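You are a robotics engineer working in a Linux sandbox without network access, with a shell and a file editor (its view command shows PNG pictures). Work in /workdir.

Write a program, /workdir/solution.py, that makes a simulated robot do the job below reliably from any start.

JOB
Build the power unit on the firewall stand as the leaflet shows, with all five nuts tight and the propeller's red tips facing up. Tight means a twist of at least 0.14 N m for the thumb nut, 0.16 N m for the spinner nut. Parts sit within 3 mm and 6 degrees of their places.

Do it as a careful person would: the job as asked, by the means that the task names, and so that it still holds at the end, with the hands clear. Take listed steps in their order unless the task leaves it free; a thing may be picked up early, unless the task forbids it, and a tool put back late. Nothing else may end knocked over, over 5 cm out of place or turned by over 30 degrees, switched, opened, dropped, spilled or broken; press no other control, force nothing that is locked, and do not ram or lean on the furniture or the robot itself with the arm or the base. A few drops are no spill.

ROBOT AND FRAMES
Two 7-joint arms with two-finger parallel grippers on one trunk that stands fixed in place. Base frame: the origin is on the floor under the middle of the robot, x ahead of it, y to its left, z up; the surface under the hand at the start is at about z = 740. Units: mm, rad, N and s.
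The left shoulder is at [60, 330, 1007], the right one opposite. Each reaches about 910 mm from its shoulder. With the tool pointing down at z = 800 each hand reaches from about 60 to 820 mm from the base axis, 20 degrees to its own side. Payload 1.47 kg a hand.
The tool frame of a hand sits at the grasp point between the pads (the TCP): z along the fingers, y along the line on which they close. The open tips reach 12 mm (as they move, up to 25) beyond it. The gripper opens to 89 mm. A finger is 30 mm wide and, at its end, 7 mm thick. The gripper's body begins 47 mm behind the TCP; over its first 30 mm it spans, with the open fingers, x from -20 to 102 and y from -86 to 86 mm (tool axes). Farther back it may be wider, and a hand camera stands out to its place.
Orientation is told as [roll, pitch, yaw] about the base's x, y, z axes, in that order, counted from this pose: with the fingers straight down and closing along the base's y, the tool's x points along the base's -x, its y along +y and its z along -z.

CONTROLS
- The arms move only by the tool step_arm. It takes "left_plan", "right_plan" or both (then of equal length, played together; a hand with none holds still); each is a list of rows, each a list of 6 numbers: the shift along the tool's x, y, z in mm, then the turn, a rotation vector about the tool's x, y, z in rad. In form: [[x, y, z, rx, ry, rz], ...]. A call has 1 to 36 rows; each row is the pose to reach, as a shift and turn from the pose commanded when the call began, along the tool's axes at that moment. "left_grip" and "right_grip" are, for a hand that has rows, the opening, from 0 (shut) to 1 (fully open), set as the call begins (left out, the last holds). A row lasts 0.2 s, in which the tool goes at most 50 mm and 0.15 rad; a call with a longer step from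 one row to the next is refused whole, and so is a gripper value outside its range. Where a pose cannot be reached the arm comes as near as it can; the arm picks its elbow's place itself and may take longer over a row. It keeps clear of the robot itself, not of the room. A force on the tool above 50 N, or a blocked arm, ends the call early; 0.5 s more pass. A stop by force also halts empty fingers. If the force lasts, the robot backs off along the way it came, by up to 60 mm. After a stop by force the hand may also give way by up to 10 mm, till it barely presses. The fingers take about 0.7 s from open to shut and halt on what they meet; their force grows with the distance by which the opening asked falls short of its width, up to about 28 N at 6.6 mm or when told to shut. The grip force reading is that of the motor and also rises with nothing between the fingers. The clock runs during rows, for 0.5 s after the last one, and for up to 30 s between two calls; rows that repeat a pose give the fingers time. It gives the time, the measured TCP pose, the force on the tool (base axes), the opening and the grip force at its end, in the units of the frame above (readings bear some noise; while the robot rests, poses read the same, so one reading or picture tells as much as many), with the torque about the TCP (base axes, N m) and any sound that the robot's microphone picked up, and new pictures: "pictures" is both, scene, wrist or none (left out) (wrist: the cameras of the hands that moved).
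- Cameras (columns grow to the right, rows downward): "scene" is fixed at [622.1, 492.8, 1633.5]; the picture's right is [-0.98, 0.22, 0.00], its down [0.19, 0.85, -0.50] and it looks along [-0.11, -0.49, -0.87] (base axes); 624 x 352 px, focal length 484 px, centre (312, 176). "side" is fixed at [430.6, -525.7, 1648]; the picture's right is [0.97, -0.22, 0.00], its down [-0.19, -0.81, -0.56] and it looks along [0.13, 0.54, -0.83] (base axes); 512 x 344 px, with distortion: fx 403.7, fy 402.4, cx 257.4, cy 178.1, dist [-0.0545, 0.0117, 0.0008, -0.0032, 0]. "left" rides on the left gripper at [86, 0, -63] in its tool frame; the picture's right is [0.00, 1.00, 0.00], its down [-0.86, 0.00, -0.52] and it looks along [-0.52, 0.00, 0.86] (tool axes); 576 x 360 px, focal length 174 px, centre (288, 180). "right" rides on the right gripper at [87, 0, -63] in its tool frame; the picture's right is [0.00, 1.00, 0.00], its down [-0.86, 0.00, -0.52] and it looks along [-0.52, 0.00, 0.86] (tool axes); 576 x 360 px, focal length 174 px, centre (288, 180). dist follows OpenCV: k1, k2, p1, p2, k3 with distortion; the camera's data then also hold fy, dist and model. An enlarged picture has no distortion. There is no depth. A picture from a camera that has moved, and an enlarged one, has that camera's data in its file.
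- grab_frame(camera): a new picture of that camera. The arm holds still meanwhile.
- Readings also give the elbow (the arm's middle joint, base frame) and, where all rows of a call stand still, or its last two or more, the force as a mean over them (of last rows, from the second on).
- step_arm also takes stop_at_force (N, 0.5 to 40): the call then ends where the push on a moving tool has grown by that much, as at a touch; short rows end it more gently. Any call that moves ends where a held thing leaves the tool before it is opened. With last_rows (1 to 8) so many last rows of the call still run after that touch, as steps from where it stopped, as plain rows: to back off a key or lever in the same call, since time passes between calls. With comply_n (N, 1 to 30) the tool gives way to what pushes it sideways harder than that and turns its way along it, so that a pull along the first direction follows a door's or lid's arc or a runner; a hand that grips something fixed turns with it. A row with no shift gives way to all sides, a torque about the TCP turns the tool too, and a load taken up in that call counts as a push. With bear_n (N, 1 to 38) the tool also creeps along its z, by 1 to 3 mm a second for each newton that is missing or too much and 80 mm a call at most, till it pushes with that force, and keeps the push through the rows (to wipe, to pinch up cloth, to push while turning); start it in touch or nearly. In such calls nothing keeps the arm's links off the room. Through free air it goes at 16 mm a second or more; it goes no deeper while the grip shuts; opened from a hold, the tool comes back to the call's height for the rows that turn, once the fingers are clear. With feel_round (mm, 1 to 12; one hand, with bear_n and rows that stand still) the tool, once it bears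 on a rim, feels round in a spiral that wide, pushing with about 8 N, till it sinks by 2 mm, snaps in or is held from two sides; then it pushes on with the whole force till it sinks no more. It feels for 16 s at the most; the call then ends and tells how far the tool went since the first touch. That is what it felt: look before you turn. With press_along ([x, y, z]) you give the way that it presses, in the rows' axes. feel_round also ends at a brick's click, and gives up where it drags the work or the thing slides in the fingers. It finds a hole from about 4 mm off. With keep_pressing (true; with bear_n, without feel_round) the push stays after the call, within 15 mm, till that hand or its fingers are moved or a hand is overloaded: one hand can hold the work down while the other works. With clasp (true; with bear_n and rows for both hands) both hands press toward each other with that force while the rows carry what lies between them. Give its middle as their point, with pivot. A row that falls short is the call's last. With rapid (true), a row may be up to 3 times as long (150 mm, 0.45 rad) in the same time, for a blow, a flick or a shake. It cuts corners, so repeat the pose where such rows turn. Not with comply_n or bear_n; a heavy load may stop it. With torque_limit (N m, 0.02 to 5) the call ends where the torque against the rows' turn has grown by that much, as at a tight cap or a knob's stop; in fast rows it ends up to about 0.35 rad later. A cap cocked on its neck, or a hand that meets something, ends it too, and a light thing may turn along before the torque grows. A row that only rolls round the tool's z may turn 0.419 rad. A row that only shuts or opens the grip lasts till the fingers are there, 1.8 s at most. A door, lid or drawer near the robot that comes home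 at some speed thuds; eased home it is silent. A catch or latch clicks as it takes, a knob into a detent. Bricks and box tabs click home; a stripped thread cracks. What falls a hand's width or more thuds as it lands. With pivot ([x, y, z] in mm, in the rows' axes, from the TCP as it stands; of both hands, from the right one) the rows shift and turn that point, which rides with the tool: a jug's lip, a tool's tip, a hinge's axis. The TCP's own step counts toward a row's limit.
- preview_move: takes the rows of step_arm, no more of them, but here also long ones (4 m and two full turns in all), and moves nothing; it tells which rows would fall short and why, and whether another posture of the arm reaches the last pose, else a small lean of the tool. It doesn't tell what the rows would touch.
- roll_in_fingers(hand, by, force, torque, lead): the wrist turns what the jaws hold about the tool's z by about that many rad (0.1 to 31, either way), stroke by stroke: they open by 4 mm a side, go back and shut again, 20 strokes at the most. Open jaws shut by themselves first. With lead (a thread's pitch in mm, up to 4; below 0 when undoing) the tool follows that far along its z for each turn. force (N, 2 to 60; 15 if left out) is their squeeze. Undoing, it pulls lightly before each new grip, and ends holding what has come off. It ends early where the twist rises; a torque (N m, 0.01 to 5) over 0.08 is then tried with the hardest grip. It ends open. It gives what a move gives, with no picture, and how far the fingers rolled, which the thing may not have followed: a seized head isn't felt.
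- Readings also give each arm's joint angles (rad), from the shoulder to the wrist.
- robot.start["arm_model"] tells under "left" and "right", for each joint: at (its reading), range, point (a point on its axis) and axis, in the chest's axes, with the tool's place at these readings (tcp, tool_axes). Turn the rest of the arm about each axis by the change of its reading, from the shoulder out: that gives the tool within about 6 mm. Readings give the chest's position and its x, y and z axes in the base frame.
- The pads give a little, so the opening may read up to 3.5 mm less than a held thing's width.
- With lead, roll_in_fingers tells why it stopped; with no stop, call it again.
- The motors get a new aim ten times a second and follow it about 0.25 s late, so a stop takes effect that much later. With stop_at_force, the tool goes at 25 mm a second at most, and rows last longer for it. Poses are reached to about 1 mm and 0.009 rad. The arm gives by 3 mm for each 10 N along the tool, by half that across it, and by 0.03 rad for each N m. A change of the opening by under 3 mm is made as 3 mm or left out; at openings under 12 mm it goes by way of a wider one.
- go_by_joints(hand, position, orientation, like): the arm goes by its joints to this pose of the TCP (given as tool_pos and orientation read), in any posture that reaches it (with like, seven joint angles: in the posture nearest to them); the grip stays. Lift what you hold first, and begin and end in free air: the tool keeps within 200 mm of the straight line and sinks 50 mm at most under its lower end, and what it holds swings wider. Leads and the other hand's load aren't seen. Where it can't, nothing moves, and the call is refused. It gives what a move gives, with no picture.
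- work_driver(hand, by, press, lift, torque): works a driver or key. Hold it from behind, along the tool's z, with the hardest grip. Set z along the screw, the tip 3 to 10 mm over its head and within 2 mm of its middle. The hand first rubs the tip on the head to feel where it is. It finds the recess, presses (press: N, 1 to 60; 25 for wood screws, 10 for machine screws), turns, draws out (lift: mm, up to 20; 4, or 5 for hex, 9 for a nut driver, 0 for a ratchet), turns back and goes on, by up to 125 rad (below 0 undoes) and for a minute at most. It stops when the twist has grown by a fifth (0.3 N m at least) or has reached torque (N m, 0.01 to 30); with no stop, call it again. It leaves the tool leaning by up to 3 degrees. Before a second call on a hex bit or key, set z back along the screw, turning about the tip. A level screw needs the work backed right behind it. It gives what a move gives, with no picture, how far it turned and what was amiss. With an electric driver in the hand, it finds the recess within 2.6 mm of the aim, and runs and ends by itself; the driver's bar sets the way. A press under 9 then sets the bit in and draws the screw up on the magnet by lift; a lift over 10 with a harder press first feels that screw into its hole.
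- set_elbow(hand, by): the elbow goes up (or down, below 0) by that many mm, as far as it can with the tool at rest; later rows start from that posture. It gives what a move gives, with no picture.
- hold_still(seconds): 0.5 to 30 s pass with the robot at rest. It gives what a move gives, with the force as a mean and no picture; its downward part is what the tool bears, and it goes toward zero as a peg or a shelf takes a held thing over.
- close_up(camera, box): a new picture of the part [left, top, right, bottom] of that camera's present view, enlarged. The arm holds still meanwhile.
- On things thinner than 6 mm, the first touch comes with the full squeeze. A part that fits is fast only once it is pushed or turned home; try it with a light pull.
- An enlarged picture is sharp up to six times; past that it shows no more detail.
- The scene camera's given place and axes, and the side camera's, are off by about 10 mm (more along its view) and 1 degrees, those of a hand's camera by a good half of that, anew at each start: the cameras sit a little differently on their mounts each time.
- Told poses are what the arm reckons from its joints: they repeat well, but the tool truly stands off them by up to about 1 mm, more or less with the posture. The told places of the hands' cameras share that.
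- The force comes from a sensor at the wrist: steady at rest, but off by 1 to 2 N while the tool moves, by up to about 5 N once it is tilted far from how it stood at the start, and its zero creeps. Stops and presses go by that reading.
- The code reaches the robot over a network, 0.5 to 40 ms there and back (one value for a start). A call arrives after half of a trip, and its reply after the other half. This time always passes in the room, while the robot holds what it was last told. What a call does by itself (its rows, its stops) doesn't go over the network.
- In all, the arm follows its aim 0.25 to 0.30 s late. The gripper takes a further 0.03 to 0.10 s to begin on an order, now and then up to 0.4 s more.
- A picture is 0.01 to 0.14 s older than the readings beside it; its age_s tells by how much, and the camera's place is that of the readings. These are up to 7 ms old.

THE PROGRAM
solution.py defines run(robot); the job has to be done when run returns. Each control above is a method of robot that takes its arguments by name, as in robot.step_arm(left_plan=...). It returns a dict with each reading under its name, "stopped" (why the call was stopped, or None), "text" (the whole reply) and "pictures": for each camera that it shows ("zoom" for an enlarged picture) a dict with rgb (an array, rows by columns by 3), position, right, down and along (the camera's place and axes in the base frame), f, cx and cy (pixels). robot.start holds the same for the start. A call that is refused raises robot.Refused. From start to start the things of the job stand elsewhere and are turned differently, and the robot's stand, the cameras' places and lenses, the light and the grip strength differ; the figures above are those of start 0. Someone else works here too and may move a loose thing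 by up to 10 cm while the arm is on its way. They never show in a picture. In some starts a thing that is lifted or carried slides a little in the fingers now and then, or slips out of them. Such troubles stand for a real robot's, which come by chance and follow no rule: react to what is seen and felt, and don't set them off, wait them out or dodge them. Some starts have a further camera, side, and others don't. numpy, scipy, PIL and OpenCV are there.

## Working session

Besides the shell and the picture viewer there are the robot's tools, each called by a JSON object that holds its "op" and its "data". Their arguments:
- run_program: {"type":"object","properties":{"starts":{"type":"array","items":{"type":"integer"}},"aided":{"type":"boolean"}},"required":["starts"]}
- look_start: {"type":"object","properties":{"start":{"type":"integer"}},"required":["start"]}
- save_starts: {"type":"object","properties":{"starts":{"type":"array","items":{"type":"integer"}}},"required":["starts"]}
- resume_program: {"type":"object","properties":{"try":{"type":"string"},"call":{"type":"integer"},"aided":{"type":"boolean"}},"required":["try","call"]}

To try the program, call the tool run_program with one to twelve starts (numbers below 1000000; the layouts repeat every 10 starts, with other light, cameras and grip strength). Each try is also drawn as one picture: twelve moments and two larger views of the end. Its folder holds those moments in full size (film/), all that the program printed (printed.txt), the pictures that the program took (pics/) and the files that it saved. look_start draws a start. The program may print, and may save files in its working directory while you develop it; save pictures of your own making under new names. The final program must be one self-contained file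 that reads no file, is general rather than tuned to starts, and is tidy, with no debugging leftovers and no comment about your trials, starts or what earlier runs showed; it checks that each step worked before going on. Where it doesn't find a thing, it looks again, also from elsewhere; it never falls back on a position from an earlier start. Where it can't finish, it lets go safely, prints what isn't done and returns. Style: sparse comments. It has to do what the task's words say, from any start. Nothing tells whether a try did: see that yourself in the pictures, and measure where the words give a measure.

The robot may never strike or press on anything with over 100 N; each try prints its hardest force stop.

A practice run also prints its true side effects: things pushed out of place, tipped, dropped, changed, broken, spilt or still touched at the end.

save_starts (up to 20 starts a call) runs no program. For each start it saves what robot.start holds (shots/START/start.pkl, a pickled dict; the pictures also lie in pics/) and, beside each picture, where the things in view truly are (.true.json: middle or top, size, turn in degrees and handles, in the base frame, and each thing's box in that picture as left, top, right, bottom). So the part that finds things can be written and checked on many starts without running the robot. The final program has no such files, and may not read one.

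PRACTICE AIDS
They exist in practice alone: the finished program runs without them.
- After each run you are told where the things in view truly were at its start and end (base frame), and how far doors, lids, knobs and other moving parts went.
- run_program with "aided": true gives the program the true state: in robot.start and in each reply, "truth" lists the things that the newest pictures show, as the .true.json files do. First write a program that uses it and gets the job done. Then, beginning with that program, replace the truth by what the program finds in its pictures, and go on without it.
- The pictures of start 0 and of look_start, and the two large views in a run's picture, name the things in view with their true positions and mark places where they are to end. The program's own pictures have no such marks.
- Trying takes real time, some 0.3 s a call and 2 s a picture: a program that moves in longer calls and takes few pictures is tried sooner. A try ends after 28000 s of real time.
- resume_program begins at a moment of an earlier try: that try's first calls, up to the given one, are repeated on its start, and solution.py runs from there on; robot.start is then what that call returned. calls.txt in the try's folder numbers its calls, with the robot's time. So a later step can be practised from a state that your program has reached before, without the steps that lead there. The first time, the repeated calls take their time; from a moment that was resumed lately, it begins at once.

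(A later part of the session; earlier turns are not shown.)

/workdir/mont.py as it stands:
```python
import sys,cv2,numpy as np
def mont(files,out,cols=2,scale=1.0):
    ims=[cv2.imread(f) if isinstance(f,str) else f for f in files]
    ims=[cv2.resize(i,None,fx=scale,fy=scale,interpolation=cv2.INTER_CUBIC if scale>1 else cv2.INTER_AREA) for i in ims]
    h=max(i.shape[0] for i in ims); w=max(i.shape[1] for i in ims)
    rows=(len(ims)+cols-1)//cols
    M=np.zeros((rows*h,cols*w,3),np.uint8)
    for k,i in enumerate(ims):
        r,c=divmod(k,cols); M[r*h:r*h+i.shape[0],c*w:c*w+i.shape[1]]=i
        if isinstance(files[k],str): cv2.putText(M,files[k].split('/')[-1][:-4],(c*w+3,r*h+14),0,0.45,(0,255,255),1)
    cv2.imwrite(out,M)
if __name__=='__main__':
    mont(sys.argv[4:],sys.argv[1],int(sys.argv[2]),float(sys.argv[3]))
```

View /workdir/runs/003_start4/leaflet.png

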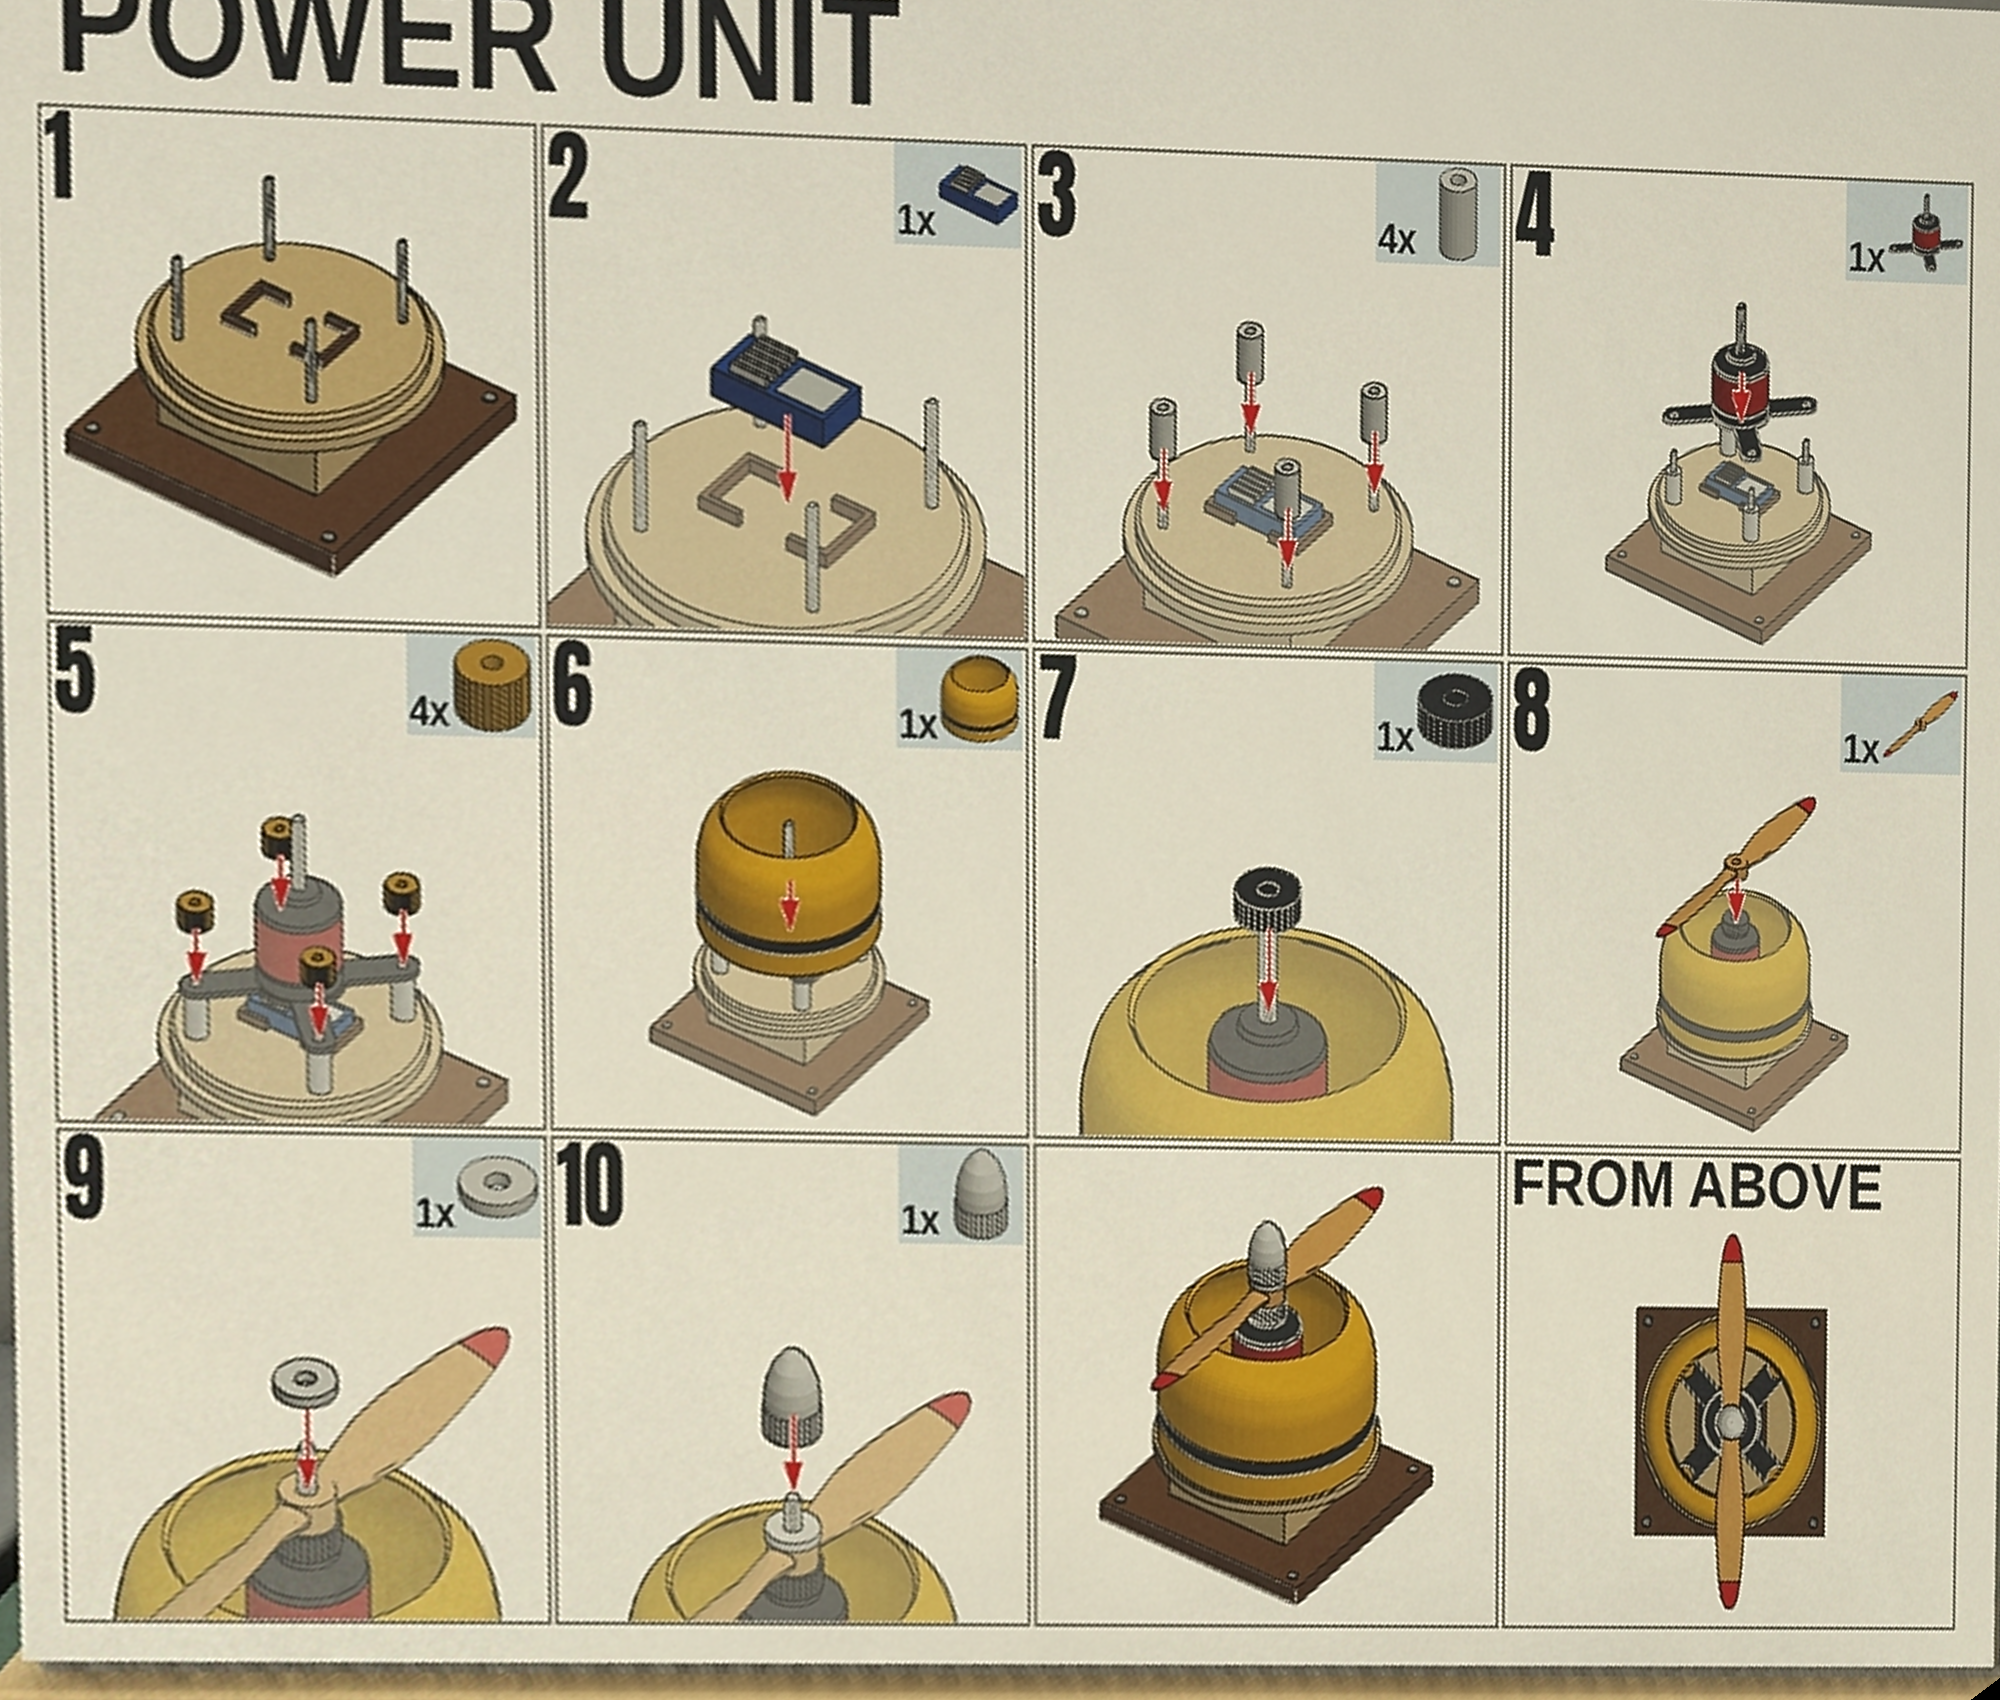

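```bash
mkdir -p /workdir/dev && cd /workdir/dev; cat > base0.py <<'E'
import time, pickle
import numpy as np, cv2
from scipy.spatial.transform import Rotation as Rot
R0=np.diag([-1.,1,-1])
def rot(v): return Rot.from_rotvec(v).as_matrix()
def rvec(R): return Rot.from_matrix(R).as_rotvec()
def ori(o): return Rot.from_euler('xyz',o).as_matrix()@R0
def down(yaw,lean=0.):
    "lean>0: camera side up"
    return rot([0,0,yaw])@rot([0,lean,0])@R0
class H:
    def __init__(s,robot,name):
        s.r=robot; s.n=name; s.upd(robot.start); s.p=s.mp.copy(); s.R=s.mR.copy()
    def upd(s,r):
        s.last=r; s.mp=np.array(r[s.n+'_tool_pos'],float); s.mR=ori(r[s.n+'_orientation']); s.q=np.array(r[s.n+'_joint angles'])
    def rows(s,p,R,step=40,ang=0.13):
        d=s.R.T@(np.array(p)-s.p); w=rvec(s.R.T@R)
        n=int(max(1,np.ceil(np.linalg.norm(d)/step),np.ceil(np.linalg.norm(w)/ang)))
        return [list(np.r_[d,w]*(i+1)/n) for i in range(n)]
    def go(s,p,R=None,grip=None,step=40,hold=0,**k):
        R=s.R if R is None else R
        rows=s.rows(p,R,step); rows+= [rows[-1]]*hold
        a={s.n+'_plan':rows}
        if grip is not None: a[s.n+'_grip']=grip
        r=s.r.step_arm(**a,**k); s.upd(r)
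        if r['stopped']: print('STOP',r['stopped']); s.p=s.mp.copy(); s.R=s.mR.copy()
        else: s.p=np.array(p,float); s.R=R
        return r
E
cat > ../solution.py <<E
$(cat base0.py)
def run(robot):
    h=H(robot,'right')
    t=time.time()
    r=h.go([500,-150,1000],down(-1.3)); print(r['text'],time.time()-t); t=time.time()
    r=h.go([550,-100,980],down(-2.7)); print(r['text'],time.time()-t); t=time.time()
    for x,lean in [(660,0),(680,0),(700,0),(730,0),(730,.15),(730,.25),(770,.25),(770,.35)]:
        r=robot.preview_move(right_plan=h.rows([x,0,930],down(-2.7,lean))); print(x,lean,r['text'],time.time()-t); t=time.time()
    print(r.keys())
    for x,lean in [(640,0),(660,0),(670,0),(680,0),(700,0),(730,.25),(750,.25),(730,.35)]:
        r=h.go([x,0,930],down(-2.7,lean),hold=2); print(x,lean,r['time_s'],r['stopped'],h.mp,np.round(rvec(h.mR@down(-2.7,lean).T),3),h.q,r['right_elbow'],r['right_force'],time.time()-t); t=time.time()
        if np.linalg.norm(h.mp-h.p)>1.5: print(r['text'])
    r=robot.grab_frame(camera='right'); print(r['text'],time.time()-t); t=time.time()
    r=robot.grab_frame(camera='scene'); print(r['text'],time.time()-t); t=time.time()
    r=robot.grab_frame(camera='side'); print(r['text'],time.time()-t); t=time.time()
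    r=robot.close_up(camera='right',box=[200,100,400,225]); print(r['text'],time.time()-t); t=time.time()
E
```

```text
(no output)
```

{"op": "run_program", "data": {"starts": [2], "aided": true}}

```text
start 2: the program ran to its end; ended at 16 s after 22 calls; force stops 0; side effects: none; picture: runs/004_start2/film.png
truly, at the start (base frame, mm): speed controller middle [542.0, 259.0, 747.0], turned -164.0 degrees; standoff middle [492.0, 131.0, 752.0], turned 34.0 degrees; standoff middle [603.0, 222.0, 752.0], turned 161.0 degrees; standoff middle [446.0, 123.0, 752.0], turned 132.0 degrees; standoff middle [559.0, -177.0, 752.0], turned 143.0 degrees; outrunner motor middle [798.0, -177.0, 786.0], turned 95.0 degrees; round cowl middle [737.0, 247.0, 784.0], turned -14.0 degrees; propeller driver middle [672.0, -149.0, 745.0], turned 57.0 degrees; wooden propeller middle [598.0, -274.0, 768.0], turned -95.0 degrees; propeller washer middle [551.0, -96.0, 758.0], turned -90.0 degrees; thumb nut middle [716.0, 119.0, 746.0], turned -3.0 degrees; thumb nut middle [635.0, 65.0, 749.0], turned 101.0 degrees; thumb nut middle [455.0, -156.0, 746.0], turned -136.0 degrees; thumb nut middle [618.0, -155.0, 746.0], turned -51.0 degrees; spinner nut middle [617.0, -213.0, 752.0], turned 43.0 degrees; peg board middle [575.0, 0.0, 749.0], turned -90.0 degrees
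truly, at the end (base frame, mm): speed controller middle [542.0, 259.0, 747.0], turned -164.0 degrees; standoff middle [492.0, 131.0, 752.0], turned 34.0 degrees; standoff middle [603.0, 222.0, 752.0], turned 161.0 degrees; standoff middle [446.0, 123.0, 752.0], turned 132.0 degrees; standoff middle [559.0, -177.0, 752.0], turned 143.0 degrees; outrunner motor middle [798.0, -177.0, 786.0], turned 95.0 degrees; round cowl middle [737.0, 247.0, 784.0], turned -14.0 degrees; propeller driver middle [672.0, -149.0, 745.0], turned 57.0 degrees; wooden propeller middle [598.0, -274.0, 768.0], turned -95.0 degrees; propeller washer middle [551.0, -96.0, 758.0], turned -90.0 degrees; thumb nut middle [716.0, 119.0, 746.0], turned -3.0 degrees; thumb nut middle [635.0, 65.0, 749.0], turned 101.0 degrees; thumb nut middle [455.0, -156.0, 746.0], turned -136.0 degrees; thumb nut middle [618.0, -155.0, 746.0], turned -51.0 degrees; spinner nut middle [617.0, -213.0, 752.0], turned 43.0 degrees; peg board middle [575.0, 0.0, 749.0], turned -90.0 degrees
que: [0.04, 0.02, 0.01]
right_opening: 88.8
right_grip_force: 0.1
right_joint angles: [0.625, 0.796, -0.264, 1.091, 0.211, 1.026, -0.068]
right_elbow: [265.9, -198.0, 1175.8]
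right joints allow a turn about the tool's z of: [3.316, -3.316]
chest position: [-0.0, 0.0, 1007.1]
chest axes: [[1.0, 0.0, 0.0], [0.0, 1.0, 0.0], [0.0, 0.0, 1.0]]
750 0.25 14.2 None [ 7.302e+02 -9.000e-01  9.303e+02] [-0.    -0.004  0.002] [ 0.581  0.899 -0.251  0.909  0.218  1.101 -0.07 ] [285.0, -197.8, 1150.0] [-0.1, -0.1, -0.1] 0.9685418605804443
time_s: 14.2
left_tool_pos: [330.6, 209.2, 1119.9]
left_orientation: [0.0, 0.0, 0.0]
left_force: [0.3, 0.1, 0.0]
left_mean force: [0.32, 0.05, -0.05]
left_ft_torque: [-0.01, 0.05, 0.0]
left_opening: 88.8
left_grip_force: 0.0
left_joint angles: [0.887, -0.63, -0.302, 2.128, -0.176, 1.621, -2.51]
left_elbow: [-11.0, 441.9, 1273.1]
right_tool_pos: [730.2, -0.9, 930.3]
right_orientation: [0.002, 0.253, -2.698]
right_force: [-0.1, -0.1, -0.1]
right_mean force: [0.28, -0.05, -0.09]
right_ft_torque: [0.01, -0.03, 0.0]
right_opening: 88.8
right_grip_force: 0.1
right_joint angles: [0.581, 0.899, -0.251, 0.909, 0.218, 1.101, -0.07]
right_elbow: [285.0, -197.8, 1150.0]
right joints allow a turn about the tool's z of: [3.316, -3.142]
chest position: [-0.0, 0.0, 1007.1]
chest axes: [[1.0, 0.0, 0.0], [0.0, 1.0, 0.0], [0.0, 0.0, 1.0]]
730 0.35 15.3 None [709.8  -1.3 930.3] [0.001 0.002 0.003] [ 0.649  0.707 -0.264  1.279  0.216  0.831 -0.084] [249.9, -202.1, 1196.8] [0.0, -0.4, 0.2] 1.189378023147583
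time_s: 15.3
left_tool_pos: [330.5, 208.9, 1119.9]
left_orientation: [0.0, 0.0, 0.0]
left_force: [0.2, -0.3, 0.2]
left_mean force: [0.16, -0.07, 0.11]
left_ft_torque: [0.04, 0.03, 0.0]
left_opening: 88.8
left_grip_force: 0.0
left_joint angles: [0.887, -0.63, -0.302, 2.128, -0.176, 1.623, -2.51]
left_elbow: [-11.0, 441.9, 1273.1]
right_tool_pos: [709.8, -1.3, 930.3]
right_orientation: [-0.002, 0.349, -2.698]
right_force: [0.0, -0.4, 0.2]
right_mean force: [0.01, -0.09, 0.14]
right_ft_torque: [0.05, 0.0, 0.03]
right_opening: 88.8
right_grip_force: 0.0
right_joint angles: [0.649, 0.707, -0.264, 1.279, 0.216, 0.831, -0.084]
right_elbow: [249.9, -202.1, 1196.8]
right joints allow a turn about the tool's z of: [3.491, -3.316]
chest position: [-0.0, 0.0, 1007.1]
chest axes: [[1.0, 0.0, 0.0], [0.0, 1.0, 0.0], [0.0, 0.0, 1.0]]
taken 0.9770479202270508
taken 0.8252689838409424
taken 1.191983938217163
2.88 times; it has an f, cx and cy of its own 0.7670326232910156
```

```bash
cd /workdir; d=$(ls -d runs/* | tail -1); cat $d/printed.txt | grep -v '^left' | cut -c1-420; python3 mont.py /tmp/a.png 2 1.3 $(ls $d/pics/*.png | tail -4)
```

```text
time_s: 2.8
right_tool_pos: [500.4, -150.5, 1000.0]
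right_orientation: [-0.005, -0.002, -1.304]
right_force: [0.7, -0.1, 0.1]
right_ft_torque: [0.02, 0.11, 0.0]
right_opening: 88.8
right_grip_force: 0.0
right_joint angles: [0.791, 0.003, -0.405, 1.941, 0.0, 1.203, -1.45]
right_elbow: [109.0, -309.0, 1299.9]
right joints allow a turn about the tool's z of: [4.363, -1.571]
chest position: [-0.0, 0.0, 1007.1]
chest axes: [[1.0, 0.0, 0.0], [0.0, 1.0, 0.0], [0.0, 0.0, 1.0]] 3.00711989402771
time_s: 5.5
right_tool_pos: [550.3, -100.5, 980.6]
right_orientation: [0.002, -0.003, -2.702]
right_force: [-0.2, 0.0, 0.1]
right_ft_torque: [0.0, -0.04, -0.01]
right_opening: 88.8
right_grip_force: 0.0
right_joint angles: [0.873, 0.262, -0.49, 1.707, 0.127, 1.21, -0.091]
right_elbow: [155.9, -254.0, 1278.1]
right joints allow a turn about the tool's z of: [3.665, -2.967]
chest position: [-0.1, -0.1, 1007.1]
chest axes: [[1.0, 0.0, 0.0001], [0.0, 1.0, 0.0001], [-0.0001, -0.0001, 1.0]] 2.430952310562134
660 0 every row is in reach 0.7463810443878174
680 0 every row is in reach 0.16436409950256348
700 0 right hand would fall short: row 5 (row 5: the arm is stretched; short by 20.0 mm and 0.0 rad; no clear posture reaches the last pose from here; it does with the tool turned by [0.105, -0.244, 0.0] rad about the base axes) 0.4848179817199707
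730 0 right hand would fall short: row 5, 6 (row 5: the arm is stretched; short by 14.0 mm and 0.0 rad; no clear posture reaches the last pose from here; it does with the tool turned by [0.489, -0.175, 0.0] rad about the base axes) 0.7791965007781982
730 0.15 right hand would fall short: row 6 (row 6: the arm is stretched; short by 6.0 mm and 0.0 rad; no clear posture reaches the last pose from here; it does with the tool turned by [0.105, -0.244, 0.0] rad about the base axes) 0.7963941097259521
730 0.25 every row is in reach 0.17421889305114746
770 0.25 right hand would fall short: row 7 (row 7: the arm is stretched; short by 22.0 mm and 0.017 rad; no clear posture reaches the last pose from here; it does with the tool turned by [0.489, -0.175, 0.087] rad about the base axes) 0.7295899391174316
770 0.35 every row is in reach 0.1791396141052246
dict_keys(['stopped', 'text', 'every row is in reach', 'truth', 'pictures'])
640 0 7.5 None [640.   0. 930.] [-0.001 -0.003 -0.   ] [ 0.733  0.791 -0.386  1.047  0.276  1.349 -0.049] [252.9, -183.1, 1179.1] [0.1, 0.0, 0.2] 1.5791471004486084
660 0 8.7 None [ 6.600e+02 -5.000e-01  9.299e+02] [-0.001 -0.003 -0.   ] [ 0.672  0.895 -0.37   0.857  0.288  1.428 -0.049] [275.1, -183.0, 1152.1] [0.1, -0.1, -0.3] 1.1272571086883545
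670 0 9.8 None [ 6.697e+02 -5.000e-01  9.300e+02] [-0.001 -0.003 -0.   ] [ 0.635  0.965 -0.358  0.728  0.293  1.482 -0.044] [286.9, -185.1, 1132.9] [0.2, 0.0, 0.1] 1.2238616943359375
680 0 10.9 None [ 6.800e+02 -7.000e-01  9.297e+02] [-0.002 -0.001 -0.   ] [ 0.564  1.117 -0.332  0.442  0.295  1.604 -0.017] [309.9, -192.0, 1091.0] [0.0, -0.5, 0.1] 1.1869699954986572
700 0 11.7 None [ 6.799e+02 -7.000e-01  9.299e+02] [-0.002 -0.001 -0.   ] [ 0.564  1.115 -0.332  0.443  0.295  1.604 -0.017] [309.9, -192.0, 1091.0] [0.1, -0.5, 0.2] 1.4045796394348145
time_s: 11.7
right_tool_pos: [679.9, -0.7, 929.9]
right_orientation: [0.002, 0.0, -2.7]
right_force: [0.1, -0.5, 0.2]
right_ft_torque: [0.06, 0.02, 0.0]
right_opening: 88.8
right_grip_force: 0.0
right_joint angles: [0.564, 1.115, -0.332, 0.443, 0.295, 1.604, -0.017]
right_elbow: [309.9, -192.0, 1091.0]
right hand out of reach, approached as far as the arm can: row 1 (row 1: the arm is stretched; short by 20.0 mm and 0.0 rad)
right joints allow a turn about the tool's z of: [3.142, -3.142]
chest position: [-0.0, 0.0, 1007.1]
chest axes: [[1.0, 0.0, 0.0], [0.0, 1.0, 0.0], [0.0, 0.0, 1.0]]
730 0.25 13.1 None [ 7.100e+02 -9.000e-01  9.298e+02] [-0.001 -0.002  0.002] [ 0.625  0.796 -0.264  1.091  0.211  1.026 -0.068] [265.9, -198.0, 1175.8] [0.1, -0.3, 0.1] 1.2662734985351562
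time_s: 13.1
right_tool_pos: [710.0, -0.9, 929.8]
right_orientation: [0.002, 0.251, -2.698]
right_force: [0.1, -0.3, 0.1]
right_mean force: [0.67, -0.28, 0.08]
right_ft_torque: [0.04, 0.02, 0.01]
right_opening: 88.8
right_grip_force: 0.1
right_joint angles: [0.625, 0.796, -0.264, 1.091, 0.211, 1.026, -0.068]
right_elbow: [265.9, -198.0, 1175.8]
right joints allow a turn about the tool's z of: [3.316, -3.316]
chest position: [-0.0, 0.0, 1007.1]
chest axes: [[1.0, 0.0, 0.0], [0.0, 1.0, 0.0], [0.0, 0.0, 1.0]]
750 0.25 14.2 None [ 7.302e+02 -9.000e-01  9.303e+02] [-0.    -0.004  0.002] [ 0.581  0.899 -0.251  0.909  0.218  1.101 -0.07 ] [285.0, -197.8, 1150.0] [-0.1, -0.1, -0.1] 0.9685418605804443
time_s: 14.2
right_tool_pos: [730.2, -0.9, 930.3]
right_orientation: [0.002, 0.253, -2.698]
right_force: [-0.1, -0.1, -0.1]
right_mean force: [0.28, -0.05, -0.09]
right_ft_torque: [0.01, -0.03, 0.0]
right_opening: 88.8
right_grip_force: 0.1
right_joint angles: [0.581, 0.899, -0.251, 0.909, 0.218, 1.101, -0.07]
right_elbow: [285.0, -197.8, 1150.0]
right joints allow a turn about the tool's z of: [3.316, -3.142]
chest position: [-0.0, 0.0, 1007.1]
chest axes: [[1.0, 0.0, 0.0], [0.0, 1.0, 0.0], [0.0, 0.0, 1.0]]
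730 0.35 15.3 None [709.8  -1.3 930.3] [0.001 0.002 0.003] [ 0.649  0.707 -0.264  1.279  0.216  0.831 -0.084] [249.9, -202.1, 1196.8] [0.0, -0.4, 0.2] 1.189378023147583
time_s: 15.3
right_tool_pos: [709.8, -1.3, 930.3]
right_orientation: [-0.002, 0.349, -2.698]
right_force: [0.0, -0.4, 0.2]
right_mean force: [0.01, -0.09, 0.14]
right_ft_torque: [0.05, 0.0, 0.03]
right_opening: 88.8
right_grip_force: 0.0
right_joint angles: [0.649, 0.707, -0.264, 1.279, 0.216, 0.831, -0.084]
right_elbow: [249.9, -202.1, 1196.8]
right joints allow a turn about the tool's z of: [3.491, -3.316]
chest position: [-0.0, 0.0, 1007.1]
chest axes: [[1.0, 0.0, 0.0], [0.0, 1.0, 0.0], [0.0, 0.0, 1.0]]
taken 0.9770479202270508
taken 0.8252689838409424
taken 1.191983938217163
2.88 times; it has an f, cx and cy of its own 0.7670326232910156
```

View /tmp/a.png

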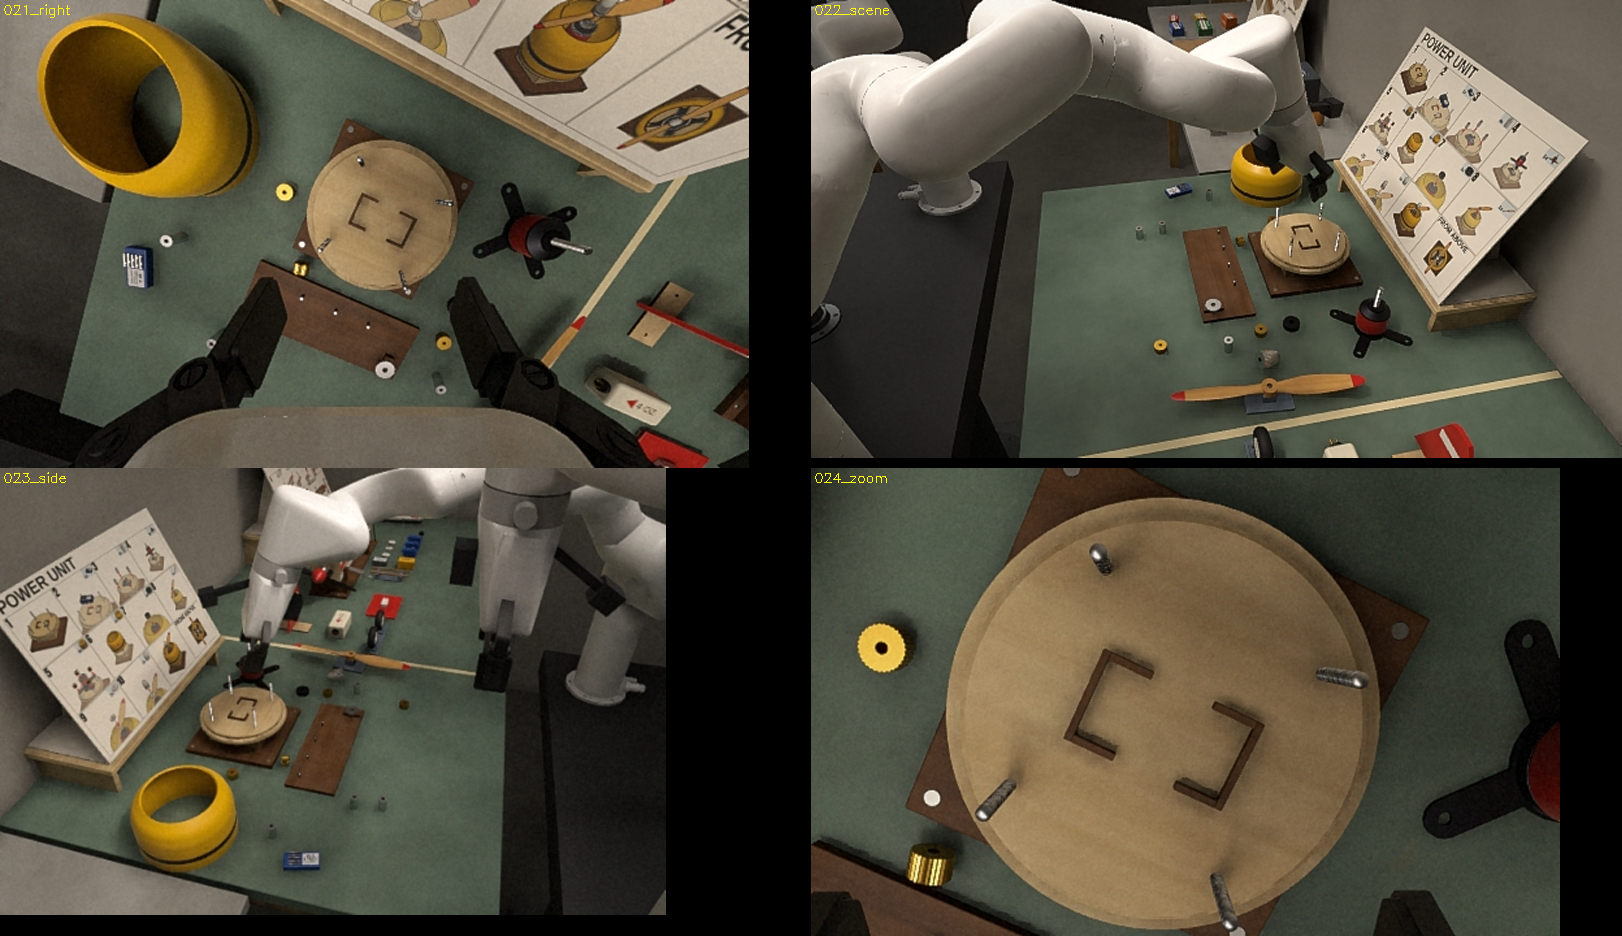

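```bash
cd /workdir/dev; cat >> base0.py <<'E'
    def fly(s,p,R,grip=None):
        rows=s.rows(p,R,45,0.14)
        n=int(np.ceil(len(rows)/34)); p0=s.p.copy(); Ra=s.R.copy(); w=rvec(Ra.T@R)
        for i in range(n): r=s.go(p0+(np.array(p)-p0)*(i+1)/n,Ra@rot(w*(i+1)/n),grip=grip,step=45)
        if np.linalg.norm(s.mp-s.p)>3: print('short',s.mp,s.p); s.p=s.mp.copy(); s.R=s.mR.copy()
        return r
LOG=[]
def keep(tag,pic,h=None,**k):
    d=dict(pic); d['tag']=tag
    if h is not None: d.update(hand=h.n,tp=h.mp.copy(),tR=h.mR.copy(),q=h.q.copy(),opening=h.last[h.n+'_opening'])
    d.update(k); LOG.append(d); return d
def proj(pic,P):
    d=np.asarray(P,float)-pic['position']; z=d@pic['along']
    return np.stack([pic['cx']+pic['f']*(d@pic['right'])/z,pic['cy']+pic['f']*(d@pic['down'])/z],-1)
def zoom(robot,cam,pic,P,k):
    u,v=proj(pic,P); Hh,W=pic['rgb'].shape[:2]; w,hh=W/k/2,Hh/k/2
    u=np.clip(u,w,W-w); v=np.clip(v,hh,Hh-hh)
    return robot.close_up(camera=cam,box=[float(u-w),float(v-hh),float(u+w),float(v+hh)])['pictures']['zoom']
def save(): pickle.dump(LOG,open('log.pkl','wb'))
E
cat > ../solution.py <<E
$(cat base0.py)
def run(robot):
    t=time.time()
    h=H(robot,'right'); sc=robot.start['pictures']['scene']
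    P=np.array([520.,-300,960])
    v=sc['position']-P; v/=np.linalg.norm(v)
    z=np.array([0.7,-0.5,-0.5]); z-=v*(z@v); z/=np.linalg.norm(z)
    h.fly([480,-250,1000],down(-1.5))
    Rs=[]
    for a in range(4):
        x=rot(z*a*np.pi/2)@v; Rs.append(np.c_[x,np.cross(z,x),z])
    a0=int(np.argmin([np.linalg.norm(rvec(R.T@h.R)) for R in Rs]))
    for a in (0,1,2):
        R=Rs[(a0+a)%4]
        h.fly(P,R)
        for g in (1,0.3):
            h.go(P,R,grip=g,hold=3)
            keep(f'g{a}_{g}',zoom(robot,'scene',sc,P-z*90,2.2),h)
    save(); print(time.time()-t)
E
```

```text
(no output)
```

{"op": "run_program", "data": {"starts": [2,6,7], "aided": true}}

```text
start 2: the program ran to its end; ended at 23 s after 16 calls; force stops 0; side effects: none; picture: runs/005_start2/film.png
truly, at the start (base frame, mm): speed controller middle [542.0, 259.0, 747.0], turned -164.0 degrees; standoff middle [492.0, 131.0, 752.0], turned 34.0 degrees; standoff middle [603.0, 222.0, 752.0], turned 161.0 degrees; standoff middle [446.0, 123.0, 752.0], turned 132.0 degrees; standoff middle [559.0, -177.0, 752.0], turned 143.0 degrees; outrunner motor middle [798.0, -177.0, 786.0], turned 95.0 degrees; round cowl middle [737.0, 247.0, 784.0], turned -14.0 degrees; propeller driver middle [672.0, -149.0, 745.0], turned 57.0 degrees; wooden propeller middle [598.0, -274.0, 768.0], turned -95.0 degrees; propeller washer middle [551.0, -96.0, 758.0], turned -90.0 degrees; thumb nut middle [716.0, 119.0, 746.0], turned -3.0 degrees; thumb nut middle [635.0, 65.0, 749.0], turned 101.0 degrees; thumb nut middle [455.0, -156.0, 746.0], turned -136.0 degrees; thumb nut middle [618.0, -155.0, 746.0], turned -51.0 degrees; spinner nut middle [617.0, -213.0, 752.0], turned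 43.0 degrees; peg board middle [575.0, 0.0, 749.0], turned -90.0 degrees
truly, at the end (base frame, mm): speed controller middle [542.0, 259.0, 747.0], turned -164.0 degrees; standoff middle [492.0, 131.0, 752.0], turned 34.0 degrees; standoff middle [603.0, 222.0, 752.0], turned 161.0 degrees; standoff middle [446.0, 123.0, 752.0], turned 132.0 degrees; standoff middle [559.0, -177.0, 752.0], turned 143.0 degrees; outrunner motor middle [798.0, -177.0, 786.0], turned 95.0 degrees; round cowl middle [737.0, 247.0, 784.0], turned -14.0 degrees; propeller driver middle [672.0, -149.0, 745.0], turned 57.0 degrees; wooden propeller middle [598.0, -274.0, 768.0], turned -95.0 degrees; propeller washer middle [551.0, -96.0, 758.0], turned -90.0 degrees; thumb nut middle [716.0, 119.0, 746.0], turned -3.0 degrees; thumb nut middle [635.0, 65.0, 749.0], turned 101.0 degrees; thumb nut middle [455.0, -156.0, 746.0], turned -136.0 degrees; thumb nut middle [618.0, -155.0, 746.0], turned -51.0 degrees; spinner nut middle [617.0, -213.0, 752.0], turned 43.0 degrees; main wheel middle [565.0, -361.0, 771.0], turned -90.0 degrees
29.96633005142212

start 6: the program ran to its end; ended at 22 s after 16 calls; force stops 0; side effects: none; picture: runs/005_start6/film.png
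truly, at the start (base frame, mm): speed controller middle [574.0, 212.0, 747.0], turned 58.0 degrees; standoff middle [485.0, 68.0, 752.0], turned 161.0 degrees; standoff middle [428.0, 97.0, 752.0], turned 58.0 degrees; standoff middle [627.0, -212.0, 752.0], turned 78.0 degrees; standoff middle [654.0, 119.0, 752.0], turned -26.0 degrees; outrunner motor middle [794.0, -151.0, 786.0], turned 4.0 degrees; round cowl middle [734.0, 241.0, 784.0], turned 107.0 degrees; propeller driver middle [519.0, -158.0, 745.0], turned -7.0 degrees; wooden propeller middle [661.0, -285.0, 768.0], turned -92.0 degrees; propeller washer middle [551.0, -96.0, 758.0], turned -90.0 degrees; thumb nut middle [556.0, -49.0, 754.0], turned 36.0 degrees; thumb nut middle [494.0, -37.0, 746.0], turned 2.0 degrees; thumb nut middle [431.0, 33.0, 746.0], turned -154.0 degrees; thumb nut middle [424.0, -106.0, 746.0], turned -99.0 degrees; spinner nut middle [694.0, -191.0, 752.0], turned 19.0 degrees; peg board middle [575.0, 0.0, 749.0], turned -90.0 degrees
truly, at the end (base frame, mm): speed controller middle [574.0, 212.0, 747.0], turned 58.0 degrees; standoff middle [485.0, 68.0, 752.0], turned 161.0 degrees; standoff middle [428.0, 97.0, 752.0], turned 58.0 degrees; standoff middle [627.0, -212.0, 752.0], turned 78.0 degrees; standoff middle [654.0, 119.0, 752.0], turned -26.0 degrees; outrunner motor middle [794.0, -151.0, 786.0], turned 4.0 degrees; round cowl middle [734.0, 241.0, 784.0], turned 107.0 degrees; propeller driver middle [519.0, -158.0, 745.0], turned -7.0 degrees; wooden propeller middle [661.0, -285.0, 768.0], turned -92.0 degrees; propeller washer middle [551.0, -96.0, 758.0], turned -90.0 degrees; thumb nut middle [556.0, -49.0, 754.0], turned 36.0 degrees; thumb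 nut middle [494.0, -37.0, 746.0], turned 2.0 degrees; thumb nut middle [431.0, 33.0, 746.0], turned -154.0 degrees; thumb nut middle [424.0, -106.0, 746.0], turned -99.0 degrees; spinner nut middle [694.0, -191.0, 752.0], turned 19.0 degrees; main wheel middle [565.0, -361.0, 771.0], turned -90.0 degrees
28.434985637664795

start 7: the program ran to its end; ended at 23 s after 16 calls; force stops 0; side effects: none; picture: runs/005_start7/film.png
truly, at the start (base frame, mm): speed controller middle [569.0, 127.0, 747.0], turned -171.0 degrees; standoff middle [511.0, 259.0, 752.0], turned 150.0 degrees; standoff middle [479.0, 135.0, 752.0], turned -65.0 degrees; standoff middle [423.0, 54.0, 752.0], turned -33.0 degrees; standoff middle [537.0, -51.0, 760.0], turned 27.0 degrees; outrunner motor middle [720.0, -215.0, 786.0], turned -27.0 degrees; round cowl middle [704.0, 217.0, 784.0], turned 90.0 degrees; propeller driver middle [714.0, 102.0, 745.0], turned 113.0 degrees; wooden propeller middle [632.0, -324.0, 768.0], turned -89.0 degrees; propeller washer middle [501.0, -128.0, 758.0], turned -93.0 degrees; thumb nut middle [589.0, 206.0, 746.0], turned -1.0 degrees; thumb nut middle [510.0, 97.0, 749.0], turned -1.0 degrees; thumb nut middle [601.0, -210.0, 746.0], turned -22.0 degrees; thumb nut middle [372.0, -7.0, 746.0], turned -63.0 degrees; spinner nut middle [523.0, -248.0, 752.0], turned 178.0 degrees; peg board middle [530.0, -33.0, 749.0], turned -93.0 degrees
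truly, at the end (base frame, mm): speed controller middle [569.0, 127.0, 747.0], turned -171.0 degrees; standoff middle [511.0, 259.0, 752.0], turned 150.0 degrees; standoff middle [479.0, 135.0, 752.0], turned -65.0 degrees; standoff middle [423.0, 54.0, 752.0], turned -33.0 degrees; standoff middle [537.0, -51.0, 760.0], turned 27.0 degrees; outrunner motor middle [720.0, -215.0, 786.0], turned -27.0 degrees; round cowl middle [704.0, 217.0, 784.0], turned 90.0 degrees; propeller driver middle [714.0, 102.0, 745.0], turned 113.0 degrees; wooden propeller middle [632.0, -324.0, 768.0], turned -89.0 degrees; propeller washer middle [501.0, -128.0, 758.0], turned -93.0 degrees; thumb nut middle [589.0, 206.0, 746.0], turned -1.0 degrees; thumb nut middle [510.0, 97.0, 749.0], turned -1.0 degrees; thumb nut middle [601.0, -210.0, 746.0], turned -22.0 degrees; thumb nut middle [372.0, -7.0, 746.0], turned -63.0 degrees; spinner nut middle [523.0, -248.0, 752.0], turned 178.0 degrees; main wheel middle [515.0, -411.0, 771.0], turned -90.0 degrees
28.92878746986389
```

```bash
cd /workdir; ls -ld --time-style=full-iso runs/* | tail -3; ls -l --time-style=full-iso runs/*/log.pkl
cat > /tmp/g.py <<'E'
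import sys; sys.path[:0]=['/workdir','/workdir/dev']
from base0 import *; from mont import mont
L=pickle.load(open(sys.argv[1],'rb'))
ims=[]
for d in L:
    v=d['tR'].T@(d['position']-d['tp']); ax=1 if abs(v[0])>abs(v[1]) else 0
    s=2.2
    zz,ww=np.meshgrid(np.arange(-260,50,1/s),np.arange(-150,150,1/s))
    P=np.zeros(zz.shape+(3,)); P[...,2]=zz; P[...,ax]=ww
    uv=proj(d,P@d['tR'].T+d['tp']).astype(np.float32)
    im=cv2.remap(d['rgb'][...,::-1],uv[...,0],uv[...,1],2); im=(255*(im/255)**0.6).astype(np.uint8)
    for z in range(-250,50,25):
        cv2.line(im,(int((z+260)*s),0),(int((z+260)*s),999),(0,255,0) if z else (0,0,255),1); cv2.putText(im,str(z),(int((z+260)*s),12),0,.4,(0,255,255))
    for w in range(-125,150,25):
        cv2.line(im,(0,int((w+150)*s)),(999,int((w+150)*s)),(0,255,0) if w else (0,0,255),1); cv2.putText(im,'xy'[ax]+str(w),(0,int((w+150)*s)),0,.4,(0,255,255))
    print(d['tag'],np.round(v),d['opening']); ims.append(im)
mont([ims[i] for i in (0,1,3,5)],'/tmp/a.png',2)
E
python3 /tmp/g.py $(ls runs/*start2/log.pkl | tail -1)
```

```text
drwxr-xr-x 4 agent agent 4096 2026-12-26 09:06:19.076571741 +0000 runs/005_start2
drwxr-xr-x 4 agent agent 4096 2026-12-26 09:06:16.008571594 +0000 runs/005_start6
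drwxr-xr-x 4 agent agent 4096 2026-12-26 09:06:17.748571677 +0000 runs/005_start7
-rw-r--r-- 1 agent agent 3957669 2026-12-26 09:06:11.288571368 +0000 runs/005_start2/log.pkl
-rw-r--r-- 1 agent agent 3957669 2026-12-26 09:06:07.772571200 +0000 runs/005_start6/log.pkl
-rw-r--r-- 1 agent agent 3957669 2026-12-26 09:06:09.787335194 +0000 runs/005_start7/log.pkl
g0_1 [-604.   -1.   -1.] 88.8
g0_0.3 [-604.   -1.   -1.] 26.9
g1_1 [  1. 604.  -1.] 88.8
g1_0.3 [  1. 604.  -1.] 26.4
g2_1 [603.   0.   0.] 88.8
g2_0.3 [603.   0.   0.] 26.9
```

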